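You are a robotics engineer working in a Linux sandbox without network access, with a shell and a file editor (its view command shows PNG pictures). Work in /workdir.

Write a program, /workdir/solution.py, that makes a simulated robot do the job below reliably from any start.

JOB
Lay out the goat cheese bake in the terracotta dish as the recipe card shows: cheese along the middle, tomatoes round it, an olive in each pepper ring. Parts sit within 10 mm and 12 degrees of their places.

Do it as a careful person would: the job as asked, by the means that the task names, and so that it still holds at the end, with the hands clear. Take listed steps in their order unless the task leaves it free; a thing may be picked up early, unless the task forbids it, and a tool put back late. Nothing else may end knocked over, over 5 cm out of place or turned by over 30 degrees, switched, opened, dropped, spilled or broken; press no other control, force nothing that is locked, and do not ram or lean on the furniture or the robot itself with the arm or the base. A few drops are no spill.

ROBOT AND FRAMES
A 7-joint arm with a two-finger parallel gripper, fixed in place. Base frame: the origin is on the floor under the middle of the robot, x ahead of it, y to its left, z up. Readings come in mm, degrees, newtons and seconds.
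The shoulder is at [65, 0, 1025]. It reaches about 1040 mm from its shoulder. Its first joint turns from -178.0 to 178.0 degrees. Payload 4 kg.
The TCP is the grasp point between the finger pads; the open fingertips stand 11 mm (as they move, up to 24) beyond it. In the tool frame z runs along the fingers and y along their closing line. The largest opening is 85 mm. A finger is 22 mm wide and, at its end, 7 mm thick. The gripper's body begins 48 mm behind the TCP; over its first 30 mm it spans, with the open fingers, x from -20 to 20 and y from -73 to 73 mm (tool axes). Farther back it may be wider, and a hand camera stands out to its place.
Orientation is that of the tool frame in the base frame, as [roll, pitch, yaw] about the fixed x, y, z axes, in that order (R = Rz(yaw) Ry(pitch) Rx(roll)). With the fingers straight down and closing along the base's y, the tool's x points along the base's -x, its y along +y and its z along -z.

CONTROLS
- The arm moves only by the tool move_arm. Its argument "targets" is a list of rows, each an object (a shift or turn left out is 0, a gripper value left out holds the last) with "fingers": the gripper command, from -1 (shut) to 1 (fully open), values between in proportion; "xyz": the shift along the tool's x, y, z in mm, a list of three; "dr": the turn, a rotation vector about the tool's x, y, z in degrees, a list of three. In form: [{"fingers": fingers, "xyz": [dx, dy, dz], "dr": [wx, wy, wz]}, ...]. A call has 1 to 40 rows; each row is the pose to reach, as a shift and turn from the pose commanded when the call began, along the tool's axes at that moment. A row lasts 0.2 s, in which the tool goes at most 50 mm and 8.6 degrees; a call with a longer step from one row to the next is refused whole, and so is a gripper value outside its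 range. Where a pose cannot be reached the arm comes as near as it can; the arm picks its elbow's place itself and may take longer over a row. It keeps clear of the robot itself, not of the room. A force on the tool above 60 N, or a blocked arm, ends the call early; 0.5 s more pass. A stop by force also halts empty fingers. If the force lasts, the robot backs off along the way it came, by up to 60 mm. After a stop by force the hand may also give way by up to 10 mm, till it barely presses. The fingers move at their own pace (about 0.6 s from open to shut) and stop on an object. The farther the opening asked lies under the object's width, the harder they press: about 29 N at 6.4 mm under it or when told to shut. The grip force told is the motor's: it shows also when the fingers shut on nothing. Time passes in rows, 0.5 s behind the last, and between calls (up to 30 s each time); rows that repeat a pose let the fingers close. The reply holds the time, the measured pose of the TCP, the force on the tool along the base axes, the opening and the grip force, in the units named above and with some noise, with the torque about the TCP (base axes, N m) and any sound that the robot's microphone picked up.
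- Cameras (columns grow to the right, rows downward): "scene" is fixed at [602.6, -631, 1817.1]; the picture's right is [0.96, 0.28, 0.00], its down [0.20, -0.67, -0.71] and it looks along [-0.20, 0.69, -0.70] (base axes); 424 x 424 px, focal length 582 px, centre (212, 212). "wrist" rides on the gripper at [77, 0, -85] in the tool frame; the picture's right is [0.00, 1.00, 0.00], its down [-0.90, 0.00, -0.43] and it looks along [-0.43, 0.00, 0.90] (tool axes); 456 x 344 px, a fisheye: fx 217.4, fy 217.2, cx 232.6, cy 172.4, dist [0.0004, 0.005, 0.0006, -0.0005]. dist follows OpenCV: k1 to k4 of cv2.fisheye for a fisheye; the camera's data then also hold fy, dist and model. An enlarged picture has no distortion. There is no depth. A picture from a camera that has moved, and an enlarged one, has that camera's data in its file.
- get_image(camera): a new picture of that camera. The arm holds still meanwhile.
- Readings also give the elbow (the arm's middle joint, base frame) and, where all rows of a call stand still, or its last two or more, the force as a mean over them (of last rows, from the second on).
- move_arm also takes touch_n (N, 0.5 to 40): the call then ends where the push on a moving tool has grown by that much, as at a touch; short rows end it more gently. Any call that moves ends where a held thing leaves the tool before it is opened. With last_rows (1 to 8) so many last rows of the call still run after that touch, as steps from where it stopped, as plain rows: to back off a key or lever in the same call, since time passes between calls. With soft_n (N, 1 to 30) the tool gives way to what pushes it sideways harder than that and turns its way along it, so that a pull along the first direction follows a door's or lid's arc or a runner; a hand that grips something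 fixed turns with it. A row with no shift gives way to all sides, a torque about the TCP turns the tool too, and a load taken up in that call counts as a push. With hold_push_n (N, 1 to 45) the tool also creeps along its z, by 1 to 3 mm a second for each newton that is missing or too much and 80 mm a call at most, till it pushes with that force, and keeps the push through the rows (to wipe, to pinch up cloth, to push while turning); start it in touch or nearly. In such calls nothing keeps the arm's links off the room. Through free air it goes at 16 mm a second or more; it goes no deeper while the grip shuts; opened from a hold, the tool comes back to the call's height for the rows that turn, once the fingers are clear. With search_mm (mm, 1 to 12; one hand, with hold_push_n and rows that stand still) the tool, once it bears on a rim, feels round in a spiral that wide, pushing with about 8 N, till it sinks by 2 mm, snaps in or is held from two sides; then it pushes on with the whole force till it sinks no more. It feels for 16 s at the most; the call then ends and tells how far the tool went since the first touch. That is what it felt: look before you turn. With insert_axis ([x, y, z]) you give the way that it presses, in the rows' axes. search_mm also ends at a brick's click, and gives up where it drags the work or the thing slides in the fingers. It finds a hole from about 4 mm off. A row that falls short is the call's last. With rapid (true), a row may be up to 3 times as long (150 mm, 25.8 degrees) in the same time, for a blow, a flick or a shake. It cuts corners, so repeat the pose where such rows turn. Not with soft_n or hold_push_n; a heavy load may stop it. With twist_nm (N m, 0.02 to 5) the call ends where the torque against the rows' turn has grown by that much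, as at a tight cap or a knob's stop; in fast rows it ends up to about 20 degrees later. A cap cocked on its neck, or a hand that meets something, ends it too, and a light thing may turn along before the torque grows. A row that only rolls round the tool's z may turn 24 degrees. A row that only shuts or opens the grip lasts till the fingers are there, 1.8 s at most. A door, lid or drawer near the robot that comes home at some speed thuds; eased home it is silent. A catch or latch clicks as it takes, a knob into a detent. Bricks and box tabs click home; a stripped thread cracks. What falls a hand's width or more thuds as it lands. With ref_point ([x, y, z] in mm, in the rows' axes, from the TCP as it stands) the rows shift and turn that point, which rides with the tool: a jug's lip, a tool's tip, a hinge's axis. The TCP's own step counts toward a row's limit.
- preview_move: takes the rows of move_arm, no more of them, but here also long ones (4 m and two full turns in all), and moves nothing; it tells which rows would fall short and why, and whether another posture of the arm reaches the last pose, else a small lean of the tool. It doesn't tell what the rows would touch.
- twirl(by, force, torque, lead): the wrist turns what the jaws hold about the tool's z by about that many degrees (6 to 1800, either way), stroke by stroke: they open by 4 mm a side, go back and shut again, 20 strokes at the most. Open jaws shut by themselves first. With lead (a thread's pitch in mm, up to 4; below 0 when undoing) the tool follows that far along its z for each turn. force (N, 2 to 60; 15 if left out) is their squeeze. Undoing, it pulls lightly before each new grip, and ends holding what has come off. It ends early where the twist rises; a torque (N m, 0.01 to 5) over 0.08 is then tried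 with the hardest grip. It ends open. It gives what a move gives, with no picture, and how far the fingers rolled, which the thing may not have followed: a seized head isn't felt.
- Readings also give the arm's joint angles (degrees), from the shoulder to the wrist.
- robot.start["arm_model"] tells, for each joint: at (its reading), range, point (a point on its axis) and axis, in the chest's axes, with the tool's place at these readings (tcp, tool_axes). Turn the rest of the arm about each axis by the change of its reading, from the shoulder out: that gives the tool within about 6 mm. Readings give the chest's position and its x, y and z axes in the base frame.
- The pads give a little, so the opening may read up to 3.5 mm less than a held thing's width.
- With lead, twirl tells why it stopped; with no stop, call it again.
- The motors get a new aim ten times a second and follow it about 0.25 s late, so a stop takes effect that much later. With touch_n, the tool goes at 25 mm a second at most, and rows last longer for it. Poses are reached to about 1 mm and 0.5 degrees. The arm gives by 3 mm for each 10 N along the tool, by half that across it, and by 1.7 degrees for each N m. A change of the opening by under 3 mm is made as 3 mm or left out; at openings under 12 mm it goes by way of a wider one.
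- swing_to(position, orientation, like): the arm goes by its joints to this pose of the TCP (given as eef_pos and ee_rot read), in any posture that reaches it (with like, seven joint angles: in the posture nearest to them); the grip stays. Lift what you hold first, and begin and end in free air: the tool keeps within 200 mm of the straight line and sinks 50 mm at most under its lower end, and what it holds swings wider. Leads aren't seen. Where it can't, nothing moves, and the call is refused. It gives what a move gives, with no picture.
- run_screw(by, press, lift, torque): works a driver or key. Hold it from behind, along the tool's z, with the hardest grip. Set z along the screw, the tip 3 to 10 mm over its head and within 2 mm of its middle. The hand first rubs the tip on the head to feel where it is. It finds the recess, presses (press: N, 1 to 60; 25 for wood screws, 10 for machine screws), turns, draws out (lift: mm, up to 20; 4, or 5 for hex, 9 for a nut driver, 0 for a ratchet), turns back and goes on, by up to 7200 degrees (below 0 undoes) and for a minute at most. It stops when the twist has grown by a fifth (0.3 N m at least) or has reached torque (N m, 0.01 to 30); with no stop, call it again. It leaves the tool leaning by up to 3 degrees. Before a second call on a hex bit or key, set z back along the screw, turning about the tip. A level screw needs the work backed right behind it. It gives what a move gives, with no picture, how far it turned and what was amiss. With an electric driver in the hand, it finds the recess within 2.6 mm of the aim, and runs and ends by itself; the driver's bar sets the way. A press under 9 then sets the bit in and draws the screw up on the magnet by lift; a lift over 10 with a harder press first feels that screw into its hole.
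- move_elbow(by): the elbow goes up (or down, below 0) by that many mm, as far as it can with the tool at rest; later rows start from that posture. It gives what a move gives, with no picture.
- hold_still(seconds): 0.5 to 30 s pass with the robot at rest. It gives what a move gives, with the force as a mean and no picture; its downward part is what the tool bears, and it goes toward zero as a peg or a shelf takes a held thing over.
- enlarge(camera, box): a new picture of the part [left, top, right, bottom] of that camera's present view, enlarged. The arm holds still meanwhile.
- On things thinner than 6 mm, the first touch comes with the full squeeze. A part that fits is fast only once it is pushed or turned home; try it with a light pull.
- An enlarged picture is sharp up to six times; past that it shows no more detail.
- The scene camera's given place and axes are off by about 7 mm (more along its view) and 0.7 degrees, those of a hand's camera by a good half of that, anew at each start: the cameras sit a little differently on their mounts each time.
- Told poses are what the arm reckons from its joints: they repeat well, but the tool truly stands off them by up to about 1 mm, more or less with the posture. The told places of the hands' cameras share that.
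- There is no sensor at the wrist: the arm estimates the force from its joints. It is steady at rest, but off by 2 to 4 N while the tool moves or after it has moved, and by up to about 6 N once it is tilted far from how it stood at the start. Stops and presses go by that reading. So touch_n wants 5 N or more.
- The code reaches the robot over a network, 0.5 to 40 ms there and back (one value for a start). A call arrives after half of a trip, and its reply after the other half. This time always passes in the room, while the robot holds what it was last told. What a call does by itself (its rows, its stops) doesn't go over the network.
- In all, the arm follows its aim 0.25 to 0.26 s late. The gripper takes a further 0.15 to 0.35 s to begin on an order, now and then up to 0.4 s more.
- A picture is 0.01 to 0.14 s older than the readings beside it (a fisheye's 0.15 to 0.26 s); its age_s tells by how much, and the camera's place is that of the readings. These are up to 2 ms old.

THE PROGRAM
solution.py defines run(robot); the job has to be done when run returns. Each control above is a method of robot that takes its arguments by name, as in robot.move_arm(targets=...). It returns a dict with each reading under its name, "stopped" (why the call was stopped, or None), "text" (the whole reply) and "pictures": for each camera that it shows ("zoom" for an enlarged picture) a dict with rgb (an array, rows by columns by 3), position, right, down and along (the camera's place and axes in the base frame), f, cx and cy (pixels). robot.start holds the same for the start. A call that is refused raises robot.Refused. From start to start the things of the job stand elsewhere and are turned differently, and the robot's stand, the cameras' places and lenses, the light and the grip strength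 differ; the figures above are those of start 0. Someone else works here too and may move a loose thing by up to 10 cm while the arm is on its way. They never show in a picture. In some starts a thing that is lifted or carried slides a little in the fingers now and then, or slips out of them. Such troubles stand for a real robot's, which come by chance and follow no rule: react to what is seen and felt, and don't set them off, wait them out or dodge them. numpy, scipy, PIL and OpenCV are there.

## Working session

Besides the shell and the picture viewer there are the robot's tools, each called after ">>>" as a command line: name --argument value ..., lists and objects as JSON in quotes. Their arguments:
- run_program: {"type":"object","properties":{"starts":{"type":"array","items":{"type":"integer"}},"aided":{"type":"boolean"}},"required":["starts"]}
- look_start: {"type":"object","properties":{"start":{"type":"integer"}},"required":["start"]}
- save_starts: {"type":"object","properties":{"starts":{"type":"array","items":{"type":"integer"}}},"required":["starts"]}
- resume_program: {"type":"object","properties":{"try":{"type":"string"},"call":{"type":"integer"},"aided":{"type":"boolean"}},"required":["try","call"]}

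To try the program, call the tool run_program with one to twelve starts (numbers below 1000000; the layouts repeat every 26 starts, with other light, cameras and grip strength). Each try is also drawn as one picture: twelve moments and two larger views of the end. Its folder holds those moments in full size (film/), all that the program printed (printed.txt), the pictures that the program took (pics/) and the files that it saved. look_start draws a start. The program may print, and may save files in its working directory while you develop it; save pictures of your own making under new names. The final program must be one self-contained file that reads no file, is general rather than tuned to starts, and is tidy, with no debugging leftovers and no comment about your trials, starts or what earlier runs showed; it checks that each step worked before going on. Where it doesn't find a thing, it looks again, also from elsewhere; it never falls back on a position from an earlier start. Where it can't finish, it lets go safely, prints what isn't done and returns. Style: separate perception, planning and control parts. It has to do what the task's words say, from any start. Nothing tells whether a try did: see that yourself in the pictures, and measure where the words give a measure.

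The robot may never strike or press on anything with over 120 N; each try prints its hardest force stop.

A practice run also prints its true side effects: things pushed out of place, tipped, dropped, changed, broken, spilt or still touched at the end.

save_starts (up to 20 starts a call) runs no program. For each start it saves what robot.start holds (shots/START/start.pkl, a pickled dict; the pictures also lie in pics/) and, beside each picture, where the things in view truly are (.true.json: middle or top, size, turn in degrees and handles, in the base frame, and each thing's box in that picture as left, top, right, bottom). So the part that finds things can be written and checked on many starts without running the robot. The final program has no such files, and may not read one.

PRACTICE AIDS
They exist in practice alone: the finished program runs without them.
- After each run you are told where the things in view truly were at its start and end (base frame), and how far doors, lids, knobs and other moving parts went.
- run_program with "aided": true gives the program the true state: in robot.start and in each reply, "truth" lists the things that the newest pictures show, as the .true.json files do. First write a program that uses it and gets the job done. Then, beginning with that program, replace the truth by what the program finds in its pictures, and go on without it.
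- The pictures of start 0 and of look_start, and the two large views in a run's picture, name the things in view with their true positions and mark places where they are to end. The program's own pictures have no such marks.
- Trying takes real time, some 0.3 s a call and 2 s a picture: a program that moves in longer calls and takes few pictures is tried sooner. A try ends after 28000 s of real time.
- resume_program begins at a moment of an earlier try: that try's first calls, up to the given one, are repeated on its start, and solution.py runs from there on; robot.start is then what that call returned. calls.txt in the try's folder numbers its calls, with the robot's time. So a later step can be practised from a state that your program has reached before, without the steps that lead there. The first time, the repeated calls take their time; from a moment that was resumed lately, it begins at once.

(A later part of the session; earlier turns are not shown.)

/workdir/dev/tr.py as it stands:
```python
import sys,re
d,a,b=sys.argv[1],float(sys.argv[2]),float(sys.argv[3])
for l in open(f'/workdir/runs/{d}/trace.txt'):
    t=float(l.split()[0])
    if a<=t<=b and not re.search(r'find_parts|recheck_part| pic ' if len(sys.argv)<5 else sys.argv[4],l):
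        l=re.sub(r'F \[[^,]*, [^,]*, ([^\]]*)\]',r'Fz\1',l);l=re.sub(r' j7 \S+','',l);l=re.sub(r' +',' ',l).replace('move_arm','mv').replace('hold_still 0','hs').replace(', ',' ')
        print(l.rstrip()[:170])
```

>>> run_program --starts '[1,4,5,6,8,9,10,11,12,13,14,16]' --aided true

```text
start 1: the program ran to its end; ended at 677 s after 469 calls; force stops 0; side effects: none; picture: runs/030_start1/film.png
truly, at the start (base frame, mm): terracotta dish middle [259.0, 515.0, 762.0], turned 48.0 degrees; plum tomato middle [-42.0, 643.0, 760.0], turned 66.0 degrees; plum tomato middle [37.0, 601.0, 760.0], turned 72.0 degrees; plum tomato middle [-3.0, 718.0, 760.0], turned 69.0 degrees; plum tomato middle [77.0, 677.0, 760.0], turned 56.0 degrees; plum tomato middle [36.0, 794.0, 760.0], turned 58.0 degrees; plum tomato middle [116.0, 752.0, 760.0], turned 72.0 degrees; goat cheese round middle [318.0, 223.0, 750.0], turned 55.0 degrees; pepper ring middle [600.0, 19.0, 745.0], turned 2.0 degrees; black olive middle [641.0, 298.0, 760.0], turned -78.0 degrees; goat cheese round middle [417.0, 89.0, 750.0], turned 107.0 degrees; pepper ring middle [356.0, 374.0, 745.0], turned 71.0 degrees; black olive middle [734.0, 219.0, 748.0], turned 60.0 degrees; goat cheese round middle [434.0, 263.0, 762.0], turned 88.0 degrees; pepper ring middle [745.0, 423.0, 745.0], turned -41.0 degrees; black olive middle [506.0, 310.0, 760.0], turned 11.0 degrees
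truly, at the end (base frame, mm): terracotta dish middle [259.0, 515.0, 762.0], turned 48.0 degrees; plum tomato middle [349.0, 535.0, 768.0], turned 68.0 degrees; plum tomato middle [305.0, 472.0, 768.0], turned 47.0 degrees; plum tomato middle [248.0, 424.0, 768.0], turned 31.0 degrees; plum tomato middle [169.0, 496.0, 768.0], turned 65.0 degrees; plum tomato middle [215.0, 556.0, 768.0], turned 48.0 degrees; plum tomato middle [270.0, 606.0, 768.0], turned 31.0 degrees; goat cheese round middle [258.0, 513.0, 761.0], turned 147.0 degrees; pepper ring middle [259.0, 514.0, 776.0], turned 64.0 degrees; black olive middle [258.0, 516.0, 780.0], turned -136.0 degrees; goat cheese round middle [219.0, 471.0, 761.0], turned 170.0 degrees; pepper ring middle [301.0, 559.0, 776.0], turned 88.0 degrees; black olive middle [300.0, 560.0, 780.0], turned 46.0 degrees; goat cheese round middle [297.0, 559.0, 761.0], turned 120.0 degrees; pepper ring middle [217.0, 470.0, 776.0], turned -9.0 degrees; black olive middle [218.0, 472.0, 780.0], turned 45.0 degrees
Trying again: the fingers did not get hold of the cheese round.
The bake is laid out.

start 4: the program ran to its end; ended at 823 s after 520 calls; force stops 0; side effects: none; picture: runs/030_start4/film.png
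truly, at the start (base frame, mm): terracotta dish middle [375.0, 366.0, 762.0], turned -41.0 degrees; plum tomato middle [70.0, 563.0, 760.0], turned 59.0 degrees; plum tomato middle [145.0, 513.0, 760.0], turned 66.0 degrees; plum tomato middle [117.0, 634.0, 760.0], turned 63.0 degrees; plum tomato middle [192.0, 584.0, 760.0], turned 50.0 degrees; plum tomato middle [164.0, 704.0, 760.0], turned 52.0 degrees; plum tomato middle [239.0, 655.0, 760.0], turned 65.0 degrees; goat cheese round middle [581.0, -60.0, 762.0], turned -108.0 degrees; pepper ring middle [584.0, 82.0, 757.0], turned -71.0 degrees; black olive middle [676.0, -5.0, 748.0], turned 71.0 degrees; goat cheese round middle [386.0, 34.0, 750.0], turned -89.0 degrees; pepper ring middle [671.0, 168.0, 757.0], turned -164.0 degrees; black olive middle [742.0, 180.0, 748.0], turned -42.0 degrees; goat cheese round middle [744.0, 75.0, 758.0], turned 171.0 degrees; pepper ring middle [474.0, 53.0, 757.0], turned 66.0 degrees; black olive middle [531.0, 122.0, 760.0], turned 179.0 degrees
truly, at the end (base frame, mm): terracotta dish middle [374.0, 366.0, 762.0], turned -41.0 degrees; plum tomato middle [412.0, 412.0, 768.0], turned -38.0 degrees; plum tomato middle [466.0, 357.0, 768.0], turned -57.0 degrees; plum tomato middle [352.0, 455.0, 768.0], turned -24.0 degrees; plum tomato middle [333.0, 318.0, 768.0], turned -41.0 degrees; plum tomato middle [396.0, 278.0, 768.0], turned -23.0 degrees; plum tomato middle [284.0, 374.0, 768.0], turned -58.0 degrees; goat cheese round middle [374.0, 366.0, 761.0], turned -13.0 degrees; pepper ring middle [420.0, 328.0, 776.0], turned -36.0 degrees; black olive middle [374.0, 367.0, 780.0], turned -45.0 degrees; goat cheese round middle [331.0, 407.0, 761.0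], turned -39.0 degrees; pepper ring middle [328.0, 406.0, 776.0], turned -115.0 degrees; black olive middle [418.0, 327.0, 780.0], turned -44.0 degrees; goat cheese round middle [420.0, 329.0, 761.0], turned 170.0 degrees; pepper ring middle [374.0, 367.0, 776.0], turned 116.0 degrees; black olive middle [328.0, 405.0, 780.0], turned -42.0 degrees
Trying again: the tomato has moved.
Trying again: the tomato could not be made out.
Trying again: the tomato could not be made out.
Trying again: no tomato lies where one was seen.
Trying again: no tomato lies where one was seen.
The bake is laid out.

start 5: the program ran to its end; ended at 713 s after 447 calls; force stops 0; side effects: none; picture: runs/030_start5/film.png
truly, at the start (base frame, mm): terracotta dish middle [317.0, 329.0, 762.0], turned 149.0 degrees; plum tomato middle [48.0, 630.0, 760.0], turned 41.0 degrees; plum tomato middle [104.0, 559.0, 760.0], turned 48.0 degrees; plum tomato middle [115.0, 682.0, 760.0], turned 45.0 degrees; plum tomato middle [170.0, 612.0, 760.0], turned 32.0 degrees; plum tomato middle [181.0, 735.0, 760.0], turned 33.0 degrees; plum tomato middle [237.0, 664.0, 760.0], turned 47.0 degrees; goat cheese round middle [670.0, -44.0, 750.0], turned -177.0 degrees; pepper ring middle [777.0, 152.0, 745.0], turned 94.0 degrees; black olive middle [651.0, 225.0, 748.0], turned 89.0 degrees; goat cheese round middle [531.0, -82.0, 756.0], turned -160.0 degrees; pepper ring middle [428.0, 20.0, 745.0], turned 95.0 degrees; black olive middle [580.0, 76.0, 760.0], turned -23.0 degrees; goat cheese round middle [510.0, 92.0, 762.0], turned -180.0 degrees; pepper ring middle [651.0, 325.0, 745.0], turned 117.0 degrees; black olive middle [547.0, 38.0, 760.0], turned -27.0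 degrees
truly, at the end (base frame, mm): terracotta dish middle [317.0, 329.0, 762.0], turned 149.0 degrees; plum tomato middle [354.0, 247.0, 768.0], turned -17.0 degrees; plum tomato middle [408.0, 336.0, 768.0], turned -50.0 degrees; plum tomato middle [226.0, 323.0, 768.0], turned -48.0 degrees; plum tomato middle [349.0, 383.0, 768.0], turned -32.0 degrees; plum tomato middle [285.0, 276.0, 768.0], turned -31.0 degrees; plum tomato middle [282.0, 413.0, 768.0], turned -12.0 degrees; goat cheese round middle [269.0, 361.0, 761.0], turned -118.0 degrees; pepper ring middle [266.0, 359.0, 776.0], turned 137.0 degrees; black olive middle [368.0, 296.0, 780.0], turned -35.0 degrees; goat cheese round middle [317.0, 329.0, 761.0], turned -145.0 degrees; pepper ring middle [369.0, 297.0, 776.0], turned 78.0 degrees; black olive middle [267.0, 360.0, 780.0], turned 146.0 degrees; goat cheese round middle [364.0, 297.0, 761.0], turned 177.0 degrees; pepper ring middle [317.0, 328.0, 776.0], turned 145.0 degrees; black olive middle [317.0, 329.0, 780.0], turned -36.0 degrees
The bake is laid out.

start 6: the program ran to its end; ended at 664 s after 443 calls; force stops 0; side effects: none; picture: runs/030_start6/film.png
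truly, at the start (base frame, mm): terracotta dish middle [443.0, 419.0, 762.0], turned 56.0 degrees; plum tomato middle [146.0, 624.0, 760.0], turned 45.0 degrees; plum tomato middle [206.0, 557.0, 760.0], turned 52.0 degrees; plum tomato middle [209.0, 681.0, 760.0], turned 49.0 degrees; plum tomato middle [269.0, 614.0, 760.0], turned 36.0 degrees; plum tomato middle [272.0, 738.0, 760.0], turned 38.0 degrees; plum tomato middle [332.0, 672.0, 760.0], turned 51.0 degrees; goat cheese round middle [442.0, 134.0, 750.0], turned 167.0 degrees; pepper ring middle [693.0, 397.0, 745.0], turned 88.0 degrees; black olive middle [704.0, 30.0, 760.0], turned 142.0 degrees; goat cheese round middle [798.0, 220.0, 750.0], turned 98.0 degrees; pepper ring middle [762.0, -19.0, 745.0], turned 167.0 degrees; black olive middle [506.0, 117.0, 760.0], turned -129.0 degrees; goat cheese round middle [654.0, 271.0, 762.0], turned 85.0 degrees; pepper ring middle [683.0, 156.0, 757.0], turned -147.0 degrees; black olive middle [540.0, 244.0, 748.0], turned -86.0 degrees
truly, at the end (base frame, mm): terracotta dish middle [443.0, 419.0, 762.0], turned 56.0 degrees; plum tomato middle [440.0, 511.0, 768.0], turned 41.0 degrees; plum tomato middle [394.0, 454.0, 768.0], turned 57.0 degrees; plum tomato middle [357.0, 386.0, 768.0], turned 75.0 degrees; plum tomato middle [496.0, 383.0, 768.0], turned 55.0 degrees; plum tomato middle [529.0, 450.0, 768.0], turned 74.0 degrees; plum tomato middle [445.0, 328.0, 768.0], turned 38.0 degrees; goat cheese round middle [444.0, 419.0, 761.0], turned -166.0 degrees; pepper ring middle [408.0, 367.0, 776.0], turned -123.0 degrees; black olive middle [442.0, 416.0, 780.0], turned -126.0 degrees; goat cheese round middle [409.0, 372.0, 761.0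], turned 95.0 degrees; pepper ring middle [444.0, 418.0, 776.0], turned -153.0 degrees; black olive middle [409.0, 366.0, 780.0], turned -126.0 degrees; goat cheese round middle [475.0, 470.0, 761.0], turned 96.0 degrees; pepper ring middle [477.0, 469.0, 776.0], turned -122.0 degrees; black olive middle [476.0, 471.0, 780.0], turned -128.0 degrees
Trying again: stopped on the way: stopped in row 8: the held thing left the tool; the commanded pose is now the measured one.
The bake is laid out.

start 8: the program ran to its end; ended at 847 s after 547 calls; force stops 0; side effects: none; picture: runs/030_start8/film.png
truly, at the start (base frame, mm): terracotta dish middle [360.0, 432.0, 762.0], turned -56.0 degrees; plum tomato middle [-19.0, 614.0, 760.0], turned 40.0 degrees; plum tomato middle [35.0, 543.0, 760.0], turned 47.0 degrees; plum tomato middle [48.0, 666.0, 760.0], turned 44.0 degrees; plum tomato middle [103.0, 594.0, 760.0], turned 31.0 degrees; plum tomato middle [116.0, 717.0, 760.0], turned 33.0 degrees; plum tomato middle [170.0, 646.0, 760.0], turned 46.0 degrees; goat cheese round middle [178.0, 280.0, 750.0], turned -154.0 degrees; pepper ring middle [314.0, 178.0, 745.0], turned -59.0 degrees; black olive middle [591.0, 318.0, 748.0], turned 25.0 degrees; goat cheese round middle [500.0, -62.0, 750.0], turned 121.0 degrees; pepper ring middle [491.0, 182.0, 757.0], turned 90.0 degrees; black olive middle [552.0, 39.0, 760.0], turned 61.0 degrees; goat cheese round middle [646.0, 278.0, 750.0], turned 104.0 degrees; pepper ring middle [392.0, 47.0, 745.0], turned 126.0 degrees; black olive middle [508.0, 109.0, 760.0], turned -69.0 degrees
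truly, at the end (base frame, mm): terracotta dish middle [360.0, 432.0, 762.0], turned -56.0 degrees; plum tomato middle [446.0, 400.0, 768.0], turned -72.0 degrees; plum tomato middle [409.0, 465.0, 768.0], turned -57.0 degrees; plum tomato middle [363.0, 523.0, 768.0], turned -41.0 degrees; plum tomato middle [359.0, 340.0, 768.0], turned -41.0 degrees; plum tomato middle [308.0, 395.0, 768.0], turned -55.0 degrees; plum tomato middle [274.0, 462.0, 768.0], turned -74.0 degrees; goat cheese round middle [359.0, 432.0, 761.0], turned -153.0 degrees; pepper ring middle [393.0, 381.0, 776.0], turned -26.0 degrees; black olive middle [392.0, 382.0, 780.0], turned 123.0 degrees; goat cheese round middle [392.0, 384.0, 761.0], turned -175.0 degrees; pepper ring middle [360.0, 433.0, 776.0], turned 125.0 degrees; black olive middle [326.0, 483.0, 780.0], turned 122.0 degrees; goat cheese round middle [325.0, 482.0, 761.0], turned 138.0 degrees; pepper ring middle [326.0, 482.0, 776.0], turned 161.0 degrees; black olive middle [360.0, 433.0, 780.0], turned 122.0 degrees
Trying again: the fingers did not get hold of the cheese round.
Trying again: stopped on the way: stopped in row 6: the held thing left the tool; the commanded pose is now the measured one.
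Trying again: the fingers did not get hold of the olive.
The bake is laid out.

start 9: the program ran to its end; ended at 678 s after 462 calls; force stops 0; side effects: none; picture: runs/030_start9/film.png
truly, at the start (base frame, mm): terracotta dish middle [356.0, 266.0, 762.0], turned -118.0 degrees; plum tomato middle [94.0, 491.0, 760.0], turned 66.0 degrees; plum tomato middle [174.0, 451.0, 760.0], turned 73.0 degrees; plum tomato middle [131.0, 567.0, 760.0], turned 70.0 degrees; plum tomato middle [212.0, 527.0, 760.0], turned 57.0 degrees; plum tomato middle [170.0, 643.0, 760.0], turned 59.0 degrees; plum tomato middle [250.0, 603.0, 760.0], turned 72.0 degrees; goat cheese round middle [599.0, -139.0, 756.0], turned -54.0 degrees; pepper ring middle [549.0, 174.0, 745.0], turned -122.0 degrees; black olive middle [526.0, 103.0, 748.0], turned 0.0 degrees; goat cheese round middle [818.0, 78.0, 757.0], turned -122.0 degrees; pepper ring middle [600.0, 358.0, 745.0], turned -126.0 degrees; black olive middle [458.0, 105.0, 748.0], turned 80.0 degrees; goat cheese round middle [744.0, 188.0, 750.0], turned -81.0 degrees; pepper ring middle [753.0, -39.0, 753.0], turned 50.0 degrees; black olive middle [535.0, 41.0, 760.0], turned 60.0 degrees
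truly, at the end (base frame, mm): terracotta dish middle [356.0, 266.0, 762.0], turned -118.0 degrees; plum tomato middle [438.0, 305.0, 768.0], turned 82.0 degrees; plum tomato middle [369.0, 176.0, 768.0], turned 45.0 degrees; plum tomato middle [303.0, 294.0, 768.0], turned 61.0 degrees; plum tomato middle [412.0, 238.0, 768.0], turned 61.0 degrees; plum tomato middle [344.0, 358.0, 768.0], turned 46.0 degrees; plum tomato middle [274.0, 227.0, 768.0], turned 77.0 degrees; goat cheese round middle [357.0, 267.0, 761.0], turned 10.0 degrees; pepper ring middle [357.0, 266.0, 776.0], turned -75.0 degrees; black olive middle [391.0, 317.0, 780.0], turned 55.0 degrees; goat cheese round middle [384.0, 319.0, 761.0], turned -93.0 degrees; pepper ring middle [327.0, 212.0, 776.0], turned -4.0 degrees; black olive middle [357.0, 267.0, 780.0], turned 61.0 degrees; goat cheese round middle [328.0, 215.0, 761.0], turned -64.0 degrees; pepper ring middle [386.0, 319.0, 776.0], turned 111.0 degrees; black olive middle [328.0, 214.0, 780.0], turned 60.0 degrees
Trying again: the fingers did not get hold of the olive.
The bake is laid out.

start 10: the program ran to its end; ended at 724 s after 450 calls; force stops 0; side effects: none; picture: runs/030_start10/film.png
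truly, at the start (base frame, mm): terracotta dish middle [407.0, 503.0, 762.0], turned -49.0 degrees; plum tomato middle [32.0, 616.0, 760.0], turned 49.0 degrees; plum tomato middle [97.0, 553.0, 760.0], turned 56.0 degrees; plum tomato middle [91.0, 677.0, 760.0], turned 53.0 degrees; plum tomato middle [156.0, 615.0, 760.0], turned 40.0 degrees; plum tomato middle [150.0, 738.0, 760.0], turned 41.0 degrees; plum tomato middle [215.0, 676.0, 760.0], turned 55.0 degrees; goat cheese round middle [252.0, 393.0, 750.0], turned 62.0 degrees; pepper ring middle [726.0, 64.0, 745.0], turned -99.0 degrees; black olive middle [467.0, 127.0, 748.0], turned 71.0 degrees; goat cheese round middle [753.0, 303.0, 750.0], turned 128.0 degrees; pepper ring middle [618.0, 258.0, 757.0], turned 10.0 degrees; black olive middle [747.0, 127.0, 748.0], turned -110.0 degrees; goat cheese round middle [537.0, 279.0, 762.0], turned -59.0 degrees; pepper ring middle [557.0, 56.0, 757.0], turned -46.0 degrees; black olive middle [681.0, 177.0, 760.0], turned -98.0 degrees
truly, at the end (base frame, mm): terracotta dish middle [407.0, 503.0, 762.0], turned -49.0 degrees; plum tomato middle [417.0, 411.0, 768.0], turned -32.0 degrees; plum tomato middle [452.0, 542.0, 768.0], turned -49.0 degrees; plum tomato middle [397.0, 594.0, 768.0], turned -34.0 degrees; plum tomato middle [497.0, 482.0, 768.0], turned -71.0 degrees; plum tomato middle [319.0, 521.0, 768.0], turned -60.0 degrees; plum tomato middle [360.0, 460.0, 768.0], turned -49.0 degrees; goat cheese round middle [406.0, 504.0, 761.0], turned 88.0 degrees; pepper ring middle [408.0, 504.0, 776.0], turned -57.0 degrees; black olive middle [405.0, 503.0, 780.0], turned 134.0 degrees; goat cheese round middle [369.0, 547.0, 761.0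], turned 156.0 degrees; pepper ring middle [447.0, 459.0, 776.0], turned 23.0 degrees; black olive middle [446.0, 458.0, 780.0], turned -50.0 degrees; goat cheese round middle [447.0, 461.0, 761.0], turned -3.0 degrees; pepper ring middle [367.0, 549.0, 776.0], turned 11.0 degrees; black olive middle [367.0, 548.0, 780.0], turned -52.0 degrees
Trying again: the tomato slipped out.
The bake is laid out.

start 11: the program ran to its end; ended at 651 s after 423 calls; force stops 0; side effects: none; picture: runs/030_start11/film.png
truly, at the start (base frame, mm): terracotta dish middle [386.0, 403.0, 762.0], turned -44.0 degrees; plum tomato middle [84.0, 611.0, 760.0], turned 50.0 degrees; plum tomato middle [150.0, 550.0, 760.0], turned 57.0 degrees; plum tomato middle [142.0, 673.0, 760.0], turned 54.0 degrees; plum tomato middle [208.0, 612.0, 760.0], turned 41.0 degrees; plum tomato middle [199.0, 736.0, 760.0], turned 43.0 degrees; plum tomato middle [265.0, 675.0, 760.0], turned 56.0 degrees; goat cheese round middle [745.0, 47.0, 750.0], turned 75.0 degrees; pepper ring middle [664.0, 102.0, 757.0], turned 158.0 degrees; black olive middle [547.0, 229.0, 760.0], turned -155.0 degrees; goat cheese round middle [819.0, 131.0, 750.0], turned -167.0 degrees; pepper ring middle [603.0, -4.0, 757.0], turned -167.0 degrees; black olive middle [433.0, 59.0, 748.0], turned 155.0 degrees; goat cheese round middle [639.0, 328.0, 757.0], turned -19.0 degrees; pepper ring middle [271.0, 267.0, 745.0], turned -55.0 degrees; black olive middle [484.0, 139.0, 760.0], turned 72.0 degrees
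truly, at the end (base frame, mm): terracotta dish middle [386.0, 403.0, 762.0], turned -44.0 degrees; plum tomato middle [476.0, 390.0, 768.0], turned 119.0 degrees; plum tomato middle [296.0, 415.0, 768.0], turned -59.0 degrees; plum tomato middle [369.0, 493.0, 768.0], turned -31.0 degrees; plum tomato middle [342.0, 358.0, 768.0], turned -44.0 degrees; plum tomato middle [403.0, 313.0, 768.0], turned -27.0 degrees; plum tomato middle [428.0, 446.0, 768.0], turned -43.0 degrees; goat cheese round middle [385.0, 403.0, 761.0], turned 167.0 degrees; pepper ring middle [430.0, 363.0, 776.0], turned -171.0 degrees; black olive middle [385.0, 404.0, 780.0], turned -45.0 degrees; goat cheese round middle [346.0, 444.0, 761.0], turned -121.0 degrees; pepper ring middle [386.0, 403.0, 776.0], turned -119.0 degrees; black olive middle [429.0, 362.0, 780.0], turned 136.0 degrees; goat cheese round middle [428.0, 363.0, 761.0], turned 58.0 degrees; pepper ring middle [342.0, 445.0, 776.0], turned -39.0 degrees; black olive middle [340.0, 443.0, 780.0], turned 135.0 degrees
The bake is laid out.

start 12: the program ran to its end; ended at 699 s after 482 calls; force stops 0; side effects: none; picture: runs/030_start12/film.png
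truly, at the start (base frame, mm): terracotta dish middle [491.0, 81.0, 762.0], turned 180.0 degrees; plum tomato middle [362.0, 428.0, 760.0], turned 0.0 degrees; plum tomato middle [357.0, 338.0, 760.0], turned 7.0 degrees; plum tomato middle [447.0, 424.0, 760.0], turned 4.0 degrees; plum tomato middle [442.0, 334.0, 760.0], turned -9.0 degrees; plum tomato middle [532.0, 420.0, 760.0], turned -8.0 degrees; plum tomato middle [527.0, 330.0, 760.0], turned 6.0 degrees; goat cheese round middle [303.0, -198.0, 762.0], turned 7.0 degrees; pepper ring middle [627.0, -277.0, 745.0], turned 110.0 degrees; black olive middle [251.0, -222.0, 748.0], turned -92.0 degrees; goat cheese round middle [262.0, -5.0, 750.0], turned 33.0 degrees; pepper ring middle [331.0, -106.0, 745.0], turned -55.0 degrees; black olive middle [271.0, -414.0, 748.0], turned -161.0 degrees; goat cheese round middle [371.0, -429.0, 750.0], turned 54.0 degrees; pepper ring middle [517.0, -183.0, 757.0], turned -69.0 degrees; black olive middle [398.0, -258.0, 760.0], turned 23.0 degrees
truly, at the end (base frame, mm): terracotta dish middle [491.0, 81.0, 762.0], turned 180.0 degrees; plum tomato middle [566.0, 135.0, 768.0], turned -15.0 degrees; plum tomato middle [418.0, 135.0, 768.0], turned 15.0 degrees; plum tomato middle [491.0, 143.0, 768.0], turned 0.0 degrees; plum tomato middle [490.0, 20.0, 768.0], turned 0.0 degrees; plum tomato middle [418.0, 28.0, 768.0], turned -17.0 degrees; plum tomato middle [566.0, 29.0, 768.0], turned 16.0 degrees; goat cheese round middle [492.0, 82.0, 761.0], turned 53.0 degrees; pepper ring middle [432.0, 82.0, 776.0], turned 171.0 degrees; black olive middle [552.0, 78.0, 780.0], turned -4.0 degrees; goat cheese round middle [432.0, 82.0, 761.0], turned 47.0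 degrees; pepper ring middle [492.0, 82.0, 776.0], turned -25.0 degrees; black olive middle [492.0, 81.0, 780.0], turned 177.0 degrees; goat cheese round middle [552.0, 82.0, 761.0], turned 129.0 degrees; pepper ring middle [552.0, 81.0, 776.0], turned -39.0 degrees; black olive middle [432.0, 82.0, 780.0], turned -5.0 degrees
Trying again: the arm did not get there.
Trying again: the fingers did not get hold of the cheese round.
The bake is laid out.

start 13: the program ran to its end; ended at 704 s after 468 calls; force stops 0; side effects: none; picture: runs/030_start13/film.png
truly, at the start (base frame, mm): terracotta dish middle [349.0, 433.0, 762.0], turned -51.0 degrees; plum tomato middle [25.0, 652.0, 760.0], turned 42.0 degrees; plum tomato middle [81.0, 582.0, 760.0], turned 48.0 degrees; plum tomato middle [91.0, 705.0, 760.0], turned 45.0 degrees; plum tomato middle [147.0, 635.0, 760.0], turned 32.0 degrees; plum tomato middle [157.0, 759.0, 760.0], turned 34.0 degrees; plum tomato middle [214.0, 689.0, 760.0], turned 48.0 degrees; goat cheese round middle [586.0, 35.0, 762.0], turned 162.0 degrees; pepper ring middle [673.0, -16.0, 745.0], turned -12.0 degrees; black olive middle [495.0, -12.0, 760.0], turned -138.0 degrees; goat cheese round middle [281.0, 181.0, 750.0], turned 108.0 degrees; pepper ring middle [500.0, 201.0, 757.0], turned 174.0 degrees; black olive middle [637.0, 289.0, 748.0], turned -168.0 degrees; goat cheese round middle [715.0, 84.0, 762.0], turned -1.0 degrees; pepper ring middle [556.0, 116.0, 757.0], turned -42.0 degrees; black olive middle [460.0, 42.0, 760.0], turned -13.0 degrees
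truly, at the end (base frame, mm): terracotta dish middle [349.0, 433.0, 762.0], turned -51.0 degrees; plum tomato middle [342.0, 525.0, 768.0], turned -37.0 degrees; plum tomato middle [395.0, 472.0, 768.0], turned -51.0 degrees; plum tomato middle [261.0, 456.0, 768.0], turned -66.0 degrees; plum tomato middle [438.0, 409.0, 768.0], turned -66.0 degrees; plum tomato middle [299.0, 395.0, 768.0], turned -49.0 degrees; plum tomato middle [355.0, 341.0, 768.0], turned -33.0 degrees; goat cheese round middle [386.0, 387.0, 761.0], turned -114.0 degrees; pepper ring middle [311.0, 481.0, 776.0], turned 55.0 degrees; black olive middle [347.0, 436.0, 780.0], turned -50.0 degrees; goat cheese round middle [312.0, 480.0, 761.0], turned 133.0 degrees; pepper ring middle [349.0, 434.0, 776.0], turned -162.0 degrees; black olive middle [384.0, 389.0, 780.0], turned -51.0 degrees; goat cheese round middle [348.0, 435.0, 761.0], turned 83.0 degrees; pepper ring middle [386.0, 388.0, 776.0], turned 2.0 degrees; black olive middle [307.0, 481.0, 780.0], turned 124.0 degrees
Trying again: the cheese round slipped out.
Trying again: the tomato has moved.
The bake is laid out.

start 14: the program ran to its end; ended at 757 s after 467 calls; force stops 0; side effects: none; picture: runs/030_start14/film.png
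truly, at the start (base frame, mm): terracotta dish middle [496.0, 82.0, 762.0], turned -89.0 degrees; plum tomato middle [363.0, 489.0, 760.0], turned 5.0 degrees; plum tomato middle [366.0, 399.0, 760.0], turned 12.0 degrees; plum tomato middle [447.0, 492.0, 760.0], turned 9.0 degrees; plum tomato middle [451.0, 402.0, 760.0], turned -4.0 degrees; plum tomato middle [532.0, 496.0, 760.0], turned -2.0 degrees; plum tomato middle [536.0, 406.0, 760.0], turned 11.0 degrees; goat cheese round middle [300.0, 38.0, 750.0], turned 136.0 degrees; pepper ring middle [294.0, -155.0, 751.0], turned 28.0 degrees; black olive middle [296.0, -316.0, 748.0], turned 26.0 degrees; goat cheese round middle [556.0, -382.0, 750.0], turned -95.0 degrees; pepper ring middle [440.0, -286.0, 757.0], turned 171.0 degrees; black olive middle [425.0, -172.0, 760.0], turned 133.0 degrees; goat cheese round middle [564.0, -188.0, 762.0], turned -132.0 degrees; pepper ring middle [481.0, -407.0, 745.0], turned 98.0 degrees; black olive middle [322.0, -363.0, 748.0], turned -175.0 degrees
truly, at the end (base frame, mm): terracotta dish middle [496.0, 82.0, 762.0], turned -89.0 degrees; plum tomato middle [445.0, 7.0, 768.0], turned -73.0 degrees; plum tomato middle [443.0, 156.0, 768.0], turned -106.0 degrees; plum tomato middle [556.0, 83.0, 768.0], turned -88.0 degrees; plum tomato middle [549.0, 9.0, 768.0], turned -106.0 degrees; plum tomato middle [433.0, 82.0, 768.0], turned -89.0 degrees; plum tomato middle [548.0, 157.0, 768.0], turned -73.0 degrees; goat cheese round middle [495.0, 81.0, 761.0], turned 166.0 degrees; pepper ring middle [498.0, 83.0, 776.0], turned 74.0 degrees; black olive middle [497.0, 22.0, 780.0], turned 91.0 degrees; goat cheese round middle [492.0, 139.0, 761.0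], turned -4.0 degrees; pepper ring middle [498.0, 23.0, 776.0], turned -158.0 degrees; black olive middle [496.0, 143.0, 780.0], turned -94.0 degrees; goat cheese round middle [494.0, 25.0, 761.0], turned -56.0 degrees; pepper ring middle [495.0, 142.0, 776.0], turned 159.0 degrees; black olive middle [498.0, 83.0, 780.0], turned 88.0 degrees
Trying again: the fingers did not get hold of the cheese round.
The bake is laid out.

start 16: the program ran to its end; ended at 1118 s after 735 calls; force stops 0; side effects: none; picture: runs/030_start16/film.png
truly, at the start (base frame, mm): terracotta dish middle [333.0, 388.0, 762.0], turned -44.0 degrees; plum tomato middle [19.0, 604.0, 760.0], turned 55.0 degrees; plum tomato middle [90.0, 548.0, 760.0], turned 61.0 degrees; plum tomato middle [72.0, 671.0, 760.0], turned 59.0 degrees; plum tomato middle [142.0, 615.0, 760.0], turned 45.0 degrees; plum tomato middle [124.0, 738.0, 760.0], turned 47.0 degrees; plum tomato middle [195.0, 682.0, 760.0], turned 61.0 degrees; goat cheese round middle [615.0, -31.0, 750.0], turned -28.0 degrees; pepper ring middle [585.0, 252.0, 757.0], turned 30.0 degrees; black olive middle [252.0, 184.0, 748.0], turned -87.0 degrees; goat cheese round middle [688.0, 224.0, 750.0], turned -57.0 degrees; pepper ring middle [549.0, -85.0, 745.0], turned 60.0 degrees; black olive middle [736.0, 132.0, 748.0], turned -155.0 degrees; goat cheese round middle [210.0, 295.0, 750.0], turned 38.0 degrees; pepper ring middle [558.0, 169.0, 757.0], turned 130.0 degrees; black olive middle [474.0, 22.0, 760.0], turned 124.0 degrees
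truly, at the end (base frame, mm): terracotta dish middle [333.0, 388.0, 762.0], turned -44.0 degrees; plum tomato middle [291.0, 343.0, 768.0], turned -46.0 degrees; plum tomato middle [242.0, 403.0, 768.0], turned -56.0 degrees; plum tomato middle [425.0, 373.0, 768.0], turned -62.0 degrees; plum tomato middle [349.0, 298.0, 768.0], turned -29.0 degrees; plum tomato middle [378.0, 431.0, 768.0], turned -43.0 degrees; plum tomato middle [318.0, 478.0, 768.0], turned -28.0 degrees; goat cheese round middle [335.0, 386.0, 761.0], turned 63.0 degrees; pepper ring middle [334.0, 387.0, 776.0], turned 90.0 degrees; black olive middle [334.0, 387.0, 780.0], turned -46.0 degrees; goat cheese round middle [297.0, 432.0, 761.0], turned -26.0 degrees; pepper ring middle [291.0, 424.0, 776.0], turned -161.0 degrees; black olive middle [379.0, 343.0, 780.0], turned -48.0 degrees; goat cheese round middle [376.0, 348.0, 761.0], turned 68.0 degrees; pepper ring middle [377.0, 344.0, 776.0], turned -154.0 degrees; black olive middle [289.0, 419.0, 780.0], turned -38.0 degrees
Trying again: the fingers did not get hold of the olive.
Trying again: the fingers did not get hold of the olive.
Trying again: the fingers did not get hold of the olive.
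Trying again: the olive slipped out.
Trying again: the olive slipped out.
Trying again: the fingers did not get hold of the olive.
Not done: olive at (-60, 0) in the dish
```

```bash
cd /workdir; for r in 1 4 5 6 8 9 10 11 12 13 14 16; do echo "$r $(grep -h END runs/030_start$r/trace.txt | cut -d' ' -f3-)"; done; for r in 4 6 8 9 10 12 13 14 16 1; do echo "== $r"; grep -E "TROUBLE" -B0 runs/030_start$r/trace.txt | cut -c1-70; done
```

```text
1 END worst 3.2 4.0 : c1/0 c2/0 c2/0 t3/0 t2/1 t1/0 t2/1 t3/3 t2/1 p2/0 p1/0 p2/0 o2/3 o1/4 o1/2
4 END worst 2.9 4.0 : c3/0 c0/0 c2/0 t2/0 t3/1 t2/3 t2/0 t1/2 t2/0 p1/0 p1/0 p2/0 o1/1 o1/4 o1/3
5 END worst 4.6 5.0 : c4/0 c0/0 c5/0 t3/2 t2/2 t2/1 t1/0 t0/2 t1/0 p1/0 p1/0 p1/0 o1/3 o0/5 o2/4
6 END worst 3.3 4.0 : c3/0 c1/0 c2/0 t2/2 t3/2 t2/1 t2/2 t3/2 t3/1 p3/0 p1/0 p1/0 o3/2 o3/2r82 o2/4
8 END worst 3.7 2.0 : c2/0 c1/0 c2/0 t2/2 t2/0 t2/1 t4/2 t2/2 t3/1 p1/0 p1/0 p1/0 o1/2 o1/2 o2/1
9 END worst 7.1 7.0 : c2/0 c1/0 c0/0 t3/2 t3/0 t1/1 t3/1 t3/3 t2/1 p1/0 p1/0 p2/0 o1/2 o1/1 o7/7
10 END worst 4.5 5.5 : c2/0 c1/0 c3/0 t2/2 t3/5 t1/0 t4/6 t3/0 t3/0 p1/0 p1/0 p1/0 o1/3 o2/3 o0/1
11 END worst 3.3 3.5 : c3/0 c1/0 c2/0 t2/4 t2/0 t1/1 t3/2 t2/0 t2/0 p1/0 p0/0 p2/0 o3/1 o1/1 o1/0
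12 END worst 3.2 5.0 : c1/0 c1/0 c1/0 t3/1 t3/2 t1/0 t2/0 t1/0 t1/0 p1/0 p1/0 p1/0 o1/5 o1/3 o3/4
13 END worst 4.5 5.0 : c1/0 c2/0 c1/0 t2/2 t3/2 t2/0 t3/2 t3/2 t3/2 p1/0 p1/0 p2/0 o4/5 o4/1 o4/0
14 END worst 4.3 5.0 : c4/0 c1/0 c4/0 t2/0 t1/0 t1/1 t1/0 t1/0 t2/0 p0/0 p2/0 p1/0 o1/5 o2/3 o0/0
16 worst 10.7 6.0 : c8/0 c3/0 c2/0 t3/0 t3/2 t3/1 t2/4 t3/2 t1/2 p6/0 p1/0 p2/0 o11/6 o1/2 o4/4
== 4
 210.8 TROUBLE the tomato has moved
--
 224.7 TROUBLE the tomato could not be made out
--
 302.4 TROUBLE the tomato could not be made out
--
 450.1 TROUBLE no tomato lies where one was seen
--
 486.2 TROUBLE no tomato lies where one was seen
== 6
 573.8 TROUBLE stopped on the way: stopped in row 8: the held thing le
== 8
 103.0 TROUBLE the fingers did not get hold of the cheese round
--
 134.7 TROUBLE stopped on the way: stopped in row 6: the held thing le
--
 685.6 TROUBLE the fingers did not get hold of the olive
== 9
 665.0 TROUBLE the fingers did not get hold of the olive
== 10
 308.4 TROUBLE the tomato slipped out
== 12
 110.1 TROUBLE the arm did not get there
--
 208.0 TROUBLE the fingers did not get hold of the cheese round
== 13
 142.4 TROUBLE the cheese round slipped out
--
 284.3 TROUBLE the tomato has moved
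== 14
 141.7 TROUBLE the fingers did not get hold of the cheese round
== 16
 657.2 TROUBLE the fingers did not get hold of the olive
--
 781.1 TROUBLE the fingers did not get hold of the olive
--
 813.0 TROUBLE the fingers did not get hold of the olive
--
 903.9 TROUBLE the olive slipped out
--
 931.6 TROUBLE the olive slipped out
--
 957.0 TROUBLE the fingers did not get hold of the olive
== 1
 105.1 TROUBLE the fingers did not get hold of the cheese round
```

```bash
cd /workdir && python3 dev/tr.py 030_start16 590 830 | grep -vE " hs |move_elbow|measure_dish" | grep -vE " mv [0-9]+ \[[0-9. ]+\] Fz[-0-9.]+ op 8[45]" | cut -c1-175
```

```text
 590.4 #348 mv 15 [294.5 427.0 832.5] Fz-1.8 op 16.0/13.4 g 10.3 HELD [-2.4 -0.3 22.5] yaw 169 tilt 8
 594.0 #351 mv 9 T [293.9 426.8 807.4] Fz-1.6 op 16.0/13.4 g 10.6 HELD [-2. -0.5 22.4] yaw 168 tilt 8
 595.3 #352 mv 3 [294.0 426.8 807.4] Fz-1.6 op 21.6/21.5 g 0.0
 597.8 #354 mv 5 [293.3 426.8 847.2] Fz-0.5 op 21.6/21.5 g 0.1
 599.0 #355 mv 3 [293.3 426.5 853.2] Fz-2.8 op 21.6/21.5 g 0.0
 604.9 RESULT olive at (-60 0) in the dish [6.2 0. ]
 604.9 ==== FILL olive at (-60 0) in the dish
 609.7 measure_part olive [297.1 424. 779.9] yaw 122 tilt 0 sc 0.84 | err [ 2.1 -1. -0.1] dyaw -2 truetilt 13
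 609.7 plan_transfer w 17.2 open 33.2 cost 12.9/20.5 pick tilt 0 tw 60 put tilt 0 tw 74 room 6.4 14.3 nb 0 NUDGE
 613.7 #366 mv 13 [297.5 424.5 860.6] Fz-2.1 op 32.8/33.2 g 0.1
 614.8 #367 mv 3 [297.5 423.1 861.8] Fz-1.5 op 32.8/33.2 g 0.0
 618.2 #369 mv 14 T [296.0 424.2 805.5] Fz-1.8 op 32.8/33.2 g 0.1
 619.9 #370 mv 3 [296.2 424.4 806.2] Fz-1.0 op 14.4/13.0 g 4.5 HELD [ 2.4 -1. 25.2] yaw 179 tilt 15
 621.9 #372 mv 3 [296.2 424.2 807.5] Fz-1.5 op 13.6/13.0 g 1.6 stopped in row 3: the held thing left the tool; the commande HELD [ 2.6 -0.9 26.5] yaw 177 tilt 19
 623.0 #373 mv 3 [296.3 424.3 807.6] Fz-1.5 op 13.2/13.0 g 0.9
 624.5 #374 mv 5 T [292.4 426.1 810.7] Fz-1.7 op 12.7/13.0 g 0.0
 625.7 #375 mv 3 T [293.5 426.3 809.7] Fz-0.6 op 12.7/13.0 g 0.0
 627.0 #376 mv 3 [293.5 426.3 809.7] Fz-0.8 op 18.1/18.2 g 0.0
 629.5 #378 mv 5 [294.0 426.8 850.2] Fz-0.4 op 18.1/18.2 g 0.0
 630.7 #379 mv 3 [293.5 426.4 852.4] Fz-0.6 op 18.1/18.2 g 0.1
 636.6 RESULT olive at (-60 0) in the dish [3.8 0. ]
 636.6 ==== FILL olive at (-60 0) in the dish
 642.8 measure_part olive [297.5 426.4 779.9] yaw 125 tilt 0 sc 0.80 | err [ 1.5 -0.6 -0.1] dyaw -1 truetilt 0
 642.8 plan_transfer w 17.2 open 33.2 cost 12.9/20.5 pick tilt 0 tw 64 put tilt 0 tw 74 room 6.4 14.3 nb 0 NUDGE
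 645.2 #390 mv 6 [297.7 426.0 861.8] Fz-1.3 op 33.6/33.2 g 0.0
 646.4 #391 mv 3 [297.8 426.0 860.6] Fz-1.7 op 33.6/33.2 g 0.1
 649.5 #393 mv 13 T [297.2 426.7 806.2] Fz-0.2 op 33.6/33.2 g 0.1
 652.1 #394 mv 3 [298.8 428.4 810.6] Fz0.2 op 12.5/13.0 g 0.0 stopped in row 3: the held thing left the tool; the commande
 654.6 #396 mv 3 [298.8 428.4 810.6] Fz0.9 op 18.3/18.0 g 0.1
 657.2 #398 mv 5 [298.4 428.5 850.4] Fz-1.8 op 18.3/18.0 g 0.0
 657.2 TROUBLE the fingers did not get hold of the olive
 658.3 #399 mv 3 [298.2 428.2 852.6] Fz-2.1 op 18.3/18.0 g 0.0
 663.8 measure_part pepper [290.6 419.6 776.3] yaw -0 tilt 0 sc 0.79 | err [ 1.6 -1.4 0.3] dyaw 0 truetilt 0
 663.8 ==== FILL pepper ring at (-60 0) in the dish
 668.7 measure_part pepper [291.1 419.4 776.3] yaw 0 tilt 0 sc 0.84 | err [ 2.1 -1.6 0.3] dyaw 0 truetilt 0
 668.7 plan_transfer w 41.0 open 57.0 cost 0.0/0.3 pick tilt 0 tw -62 put tilt 0 tw -1 room 8.8 6.0 nb 0
 672.1 #410 mv 13 [291.1 419.4 850.8] Fz-0.6 op 57.3/57.0 g 0.0
 673.2 #411 mv 3 [291.2 419.4 850.8] Fz-0.5 op 57.3/57.0 g 0.2
 676.6 #413 mv 14 T [290.7 419.2 795.4] Fz-0.3 op 57.3/57.0 g 0.1
 678.2 #414 mv 3 [290.7 419.2 795.6] Fz0.2 op 38.4/36.4 g 6.1 HELD [-1.7 0.1 19.6] yaw 134 tilt 0
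 680.7 #416 mv 5 [290.6 419.0 803.9] Fz-2.8 op 38.4/36.4 g 6.6 HELD [-1.6 -0.1 19.9] yaw 134 tilt 0
 682.0 #417 mv 4 [290.6 419.1 827.3] Fz-2.6 op 38.4/36.4 g 6.9 HELD [-1.6 0. 19.3] yaw 134 tilt 0
 685.2 #418 mv 13 [292.8 428.5 827.7] Fz-1.3 op 38.4/36.4 g 6.6 HELD [-1.6 0.1 19.7] yaw 135 tilt 0
 687.5 #420 mv 10 T [292.0 428.9 802.1] Fz-0.6 op 37.9/36.4 g 6.9 stopped in row 9: the force on the tool changed by as much a HELD [-1.2 -0.4 18.1] yaw 132 tilt 23
 689.0 #421 mv 3 [292.0 429.0 802.1] Fz-0.5 op 44.0/43.4 g 0.1
 691.6 #423 mv 5 [291.8 429.3 842.6] Fz-1.6 op 44.0/43.4 g 0.1
 692.7 #424 mv 3 [292.2 429.3 852.6] Fz-1.6 op 44.0/43.4 g 0.0
 696.4 measure_part pepper [291.5 421.9 776.3] yaw 0 tilt 0 sc 0.78 | err [ 1.5 -1.1 0.3] dyaw 0 truetilt 0
 696.4 RESULT pepper ring at (-60 0) in the dish [6.5 0. ]
 696.4 ==== FILL olive at (-60 0) in the dish
 702.7 measure_part olive [286.5 416.5 779.9] yaw 120 tilt 0 sc 0.70 | err [ 0.5 -3.5 -0.1] dyaw -12 truetilt 0
 702.7 measure_part olive [286.5 416.4 779.9] yaw 120 tilt 0 sc 0.71 | err [ 0.5 -3.6 -0.1] dyaw -12 truetilt 0
 702.7 plan_transfer w 17.2 open 33.2 cost 12.9/20.5 pick tilt 0 tw 58 put tilt 0 tw 74 room 6.2 14.3 nb 0 NUDGE
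 708.2 #435 mv 20 [271.9 410.1 862.5] Fz-0.2 op 33.6/33.2 g 0.0
 710.1 #436 mv 7 [286.8 416.2 861.2] Fz-1.4 op 33.6/33.2 g 0.0
 711.2 #437 mv 3 [286.9 416.3 861.4] Fz-1.6 op 33.6/33.2 g 0.1
 714.6 #439 mv 14 T [286.2 416.7 806.0] Fz0.0 op 33.6/33.2 g 0.1
 716.3 #440 mv 3 [286.4 416.9 807.1] Fz2.0 op 12.7/13.0 g 5.3 HELD [ 2.5 -0.2 27.1] yaw -170 tilt 10
 718.5 #442 mv 3 [286.2 416.7 807.2] Fz0.9 op 12.7/13.0 g 3.7 HELD [ 2.6 0.1 27.2] yaw -170 tilt 11
 719.6 #443 mv 7 T [289.1 419.1 809.0] Fz-0.8 op 11.2/13.0 g 0.1 stopped in row 3: the held thing left the tool; the commande
 720.9 #444 mv 4 T [291.4 421.7 809.8] Fz-1.6 op 11.2/13.0 g 0.1
 722.4 #445 mv 3 [291.4 421.7 809.8] Fz-2.2 op 16.4/16.7 g 0.1
 725.0 #447 mv 5 [291.9 421.8 849.2] Fz-1.1 op 16.4/16.7 g 0.0
 726.1 #448 mv 3 [291.5 422.4 853.6] Fz-2.1 op 16.4/16.7 g 0.1
 731.8 RESULT olive at (-60 0) in the dish [7.1 0. ]
 731.8 ==== FILL olive at (-60 0) in the dish
 736.3 measure_part olive [288. 417.3 779.9] yaw 95 tilt 0 sc 0.53 | err [-0. -2.7 -0.1] dyaw -43 truetilt 0
 736.3 measure_part olive [288.8 417.2 779.9] yaw 105 tilt 0 sc 0.59 | err [ 0.8 -2.8 -0.1] dyaw -33 truetilt 0
 736.3 plan_transfer w 17.2 open 33.2 cost 12.9/20.3 pick tilt 0 tw 43 put tilt 0 tw 74 room 6.4 14.3 nb 0 NUDGE
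 739.6 #459 mv 10 [289.0 417.5 862.0] Fz-2.9 op 33.6/33.2 g 0.1
 740.7 #460 mv 3 [288.8 417.5 861.1] Fz-1.1 op 33.6/33.2 g 0.0
 743.9 #462 mv 13 T [289.2 416.8 806.0] Fz-0.9 op 33.6/33.2 g 0.1
 745.3 #463 mv 3 [289.1 416.9 807.2] Fz-0.3 op 13.2/13.0 g 5.5 stopped in row 3: the held thing left the tool; the commande HELD [ 2. 0.4 27.2] yaw -158 tilt 3
 747.4 #465 mv 3 [289.2 417.2 808.7] Fz-1.7 op 11.2/13.0 g 0.4
 749.5 #466 mv 8 T [292.4 421.2 810.8] Fz-2.8 op 11.2/13.0 g 0.1
 750.6 #467 mv 3 T [291.5 421.5 809.7] Fz-2.3 op 11.2/13.0 g 0.1
 752.0 #468 mv 3 [291.4 421.5 809.6] Fz-1.0 op 16.4/16.7 g 0.0
 754.5 #470 mv 5 [292.2 421.6 850.1] Fz-1.2 op 16.4/16.7 g 0.1
 755.6 #471 mv 3 [292.0 421.6 852.8] Fz-2.6 op 16.4/16.7 g 0.0
 761.6 RESULT olive at (-60 0) in the dish [7.5 0. ]
 761.6 ==== FILL olive at (-60 0) in the dish
 767.8 measure_part olive [291.5 419.7 779.9] yaw 128 tilt 0 sc 0.84 | err [ 1.5 0.7 -0.1] dyaw -1 truetilt 0
 767.8 plan_transfer w 17.2 open 33.2 cost 12.9/20.5 pick tilt 0 tw 66 put tilt 0 tw 74 room 6.4 14.3 nb 0 NUDGE
 770.4 #482 mv 6 [291.1 419.3 861.9] Fz-1.6 op 33.6/33.2 g 0.1
 771.5 #483 mv 3 [292.0 419.3 861.0] Fz-0.5 op 33.6/33.2 g 0.1
 774.7 #485 mv 13 T [291.2 420.3 806.7] Fz-1.3 op 33.6/33.2 g 0.1
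 776.2 #486 mv 3 [291.2 420.4 807.1] Fz-0.3 op 13.6/13.0 g 0.8
 778.6 #488 mv 3 [291.3 420.6 806.1] Fz-2.0 op 19.6/19.1 g 0.1
 781.1 #490 mv 5 [291.4 420.0 846.1] Fz-2.3 op 19.6/19.1 g 0.1
 781.1 TROUBLE the fingers did not get hold of the olive
 782.3 #491 mv 3 [291.2 419.7 852.9] Fz-1.8 op 19.6/19.1 g 0.0
 787.8 ==== FILL olive at (-60 0) in the dish
 794.1 measure_part olive [291.8 418.3 779.9] yaw 129 tilt 0 sc 0.80 | err [ 0.8 -1.7 -0.1] dyaw -0 truetilt 0
 794.1 measure_part olive [291.8 418.2 779.9] yaw 129 tilt 0 sc 0.84 | err [ 0.8 -1.8 -0.1] dyaw 0 truetilt 0
 794.1 plan_transfer w 17.2 open 33.2 cost 14.4/22.1 pick tilt 0 tw 68 put tilt 0 tw 75 room 6.4 14.3 nb 0 NUDGE
 799.7 #502 mv 20 [274.7 406.2 863.2] Fz-1.0 op 33.6/33.2 g 0.1
 801.9 #503 mv 8 [295.3 414.4 861.8] Fz-2.1 op 33.6/33.2 g 0.0
 803.0 #504 mv 3 [294.5 414.8 861.3] Fz-1.9 op 33.6/33.2 g 0.0
 806.4 #506 mv 14 T [295.6 414.3 806.2] Fz-3.1 op 33.6/33.2 g 0.1
 807.9 #507 mv 3 [295.7 414.3 806.7] Fz-1.0 op 14.0/13.0 g 0.9
 810.5 #509 mv 3 [295.6 414.2 806.6] Fz-2.2 op 19.6/19.5 g 0.0
 813.0 #511 mv 5 [294.9 414.2 847.0] Fz-2.3 op 19.6/19.5 g 0.1
 813.0 TROUBLE the fingers did not get hold of the olive
 814.1 #512 mv 3 [295.1 414.2 852.5] Fz-2.6 op 19.6/19.5 g 0.1
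 819.7 ==== FILL olive at (-60 0) in the dish
 824.6 measure_part olive [290.6 418.3 779.9] yaw 130 tilt 0 sc 0.90 | err [ 1.6 -0.7 -0.1] dyaw 1 truetilt 0
 824.6 measure_part olive [290.7 418.2 779.9] yaw 129 tilt 0 sc 0.92 | err [ 1.7 -0.8 -0.1] dyaw -0 truetilt 0
 824.6 plan_transfer w 17.2 open 33.2 cost 14.4/22.0 pick tilt 0 tw 66 put tilt 0 tw 73 room 6.4 14.3 nb 0 NUDGE
 829.1 #523 mv 14 [287.0 422.5 861.8] Fz-2.1 op 33.6/33.2 g 0.0
```

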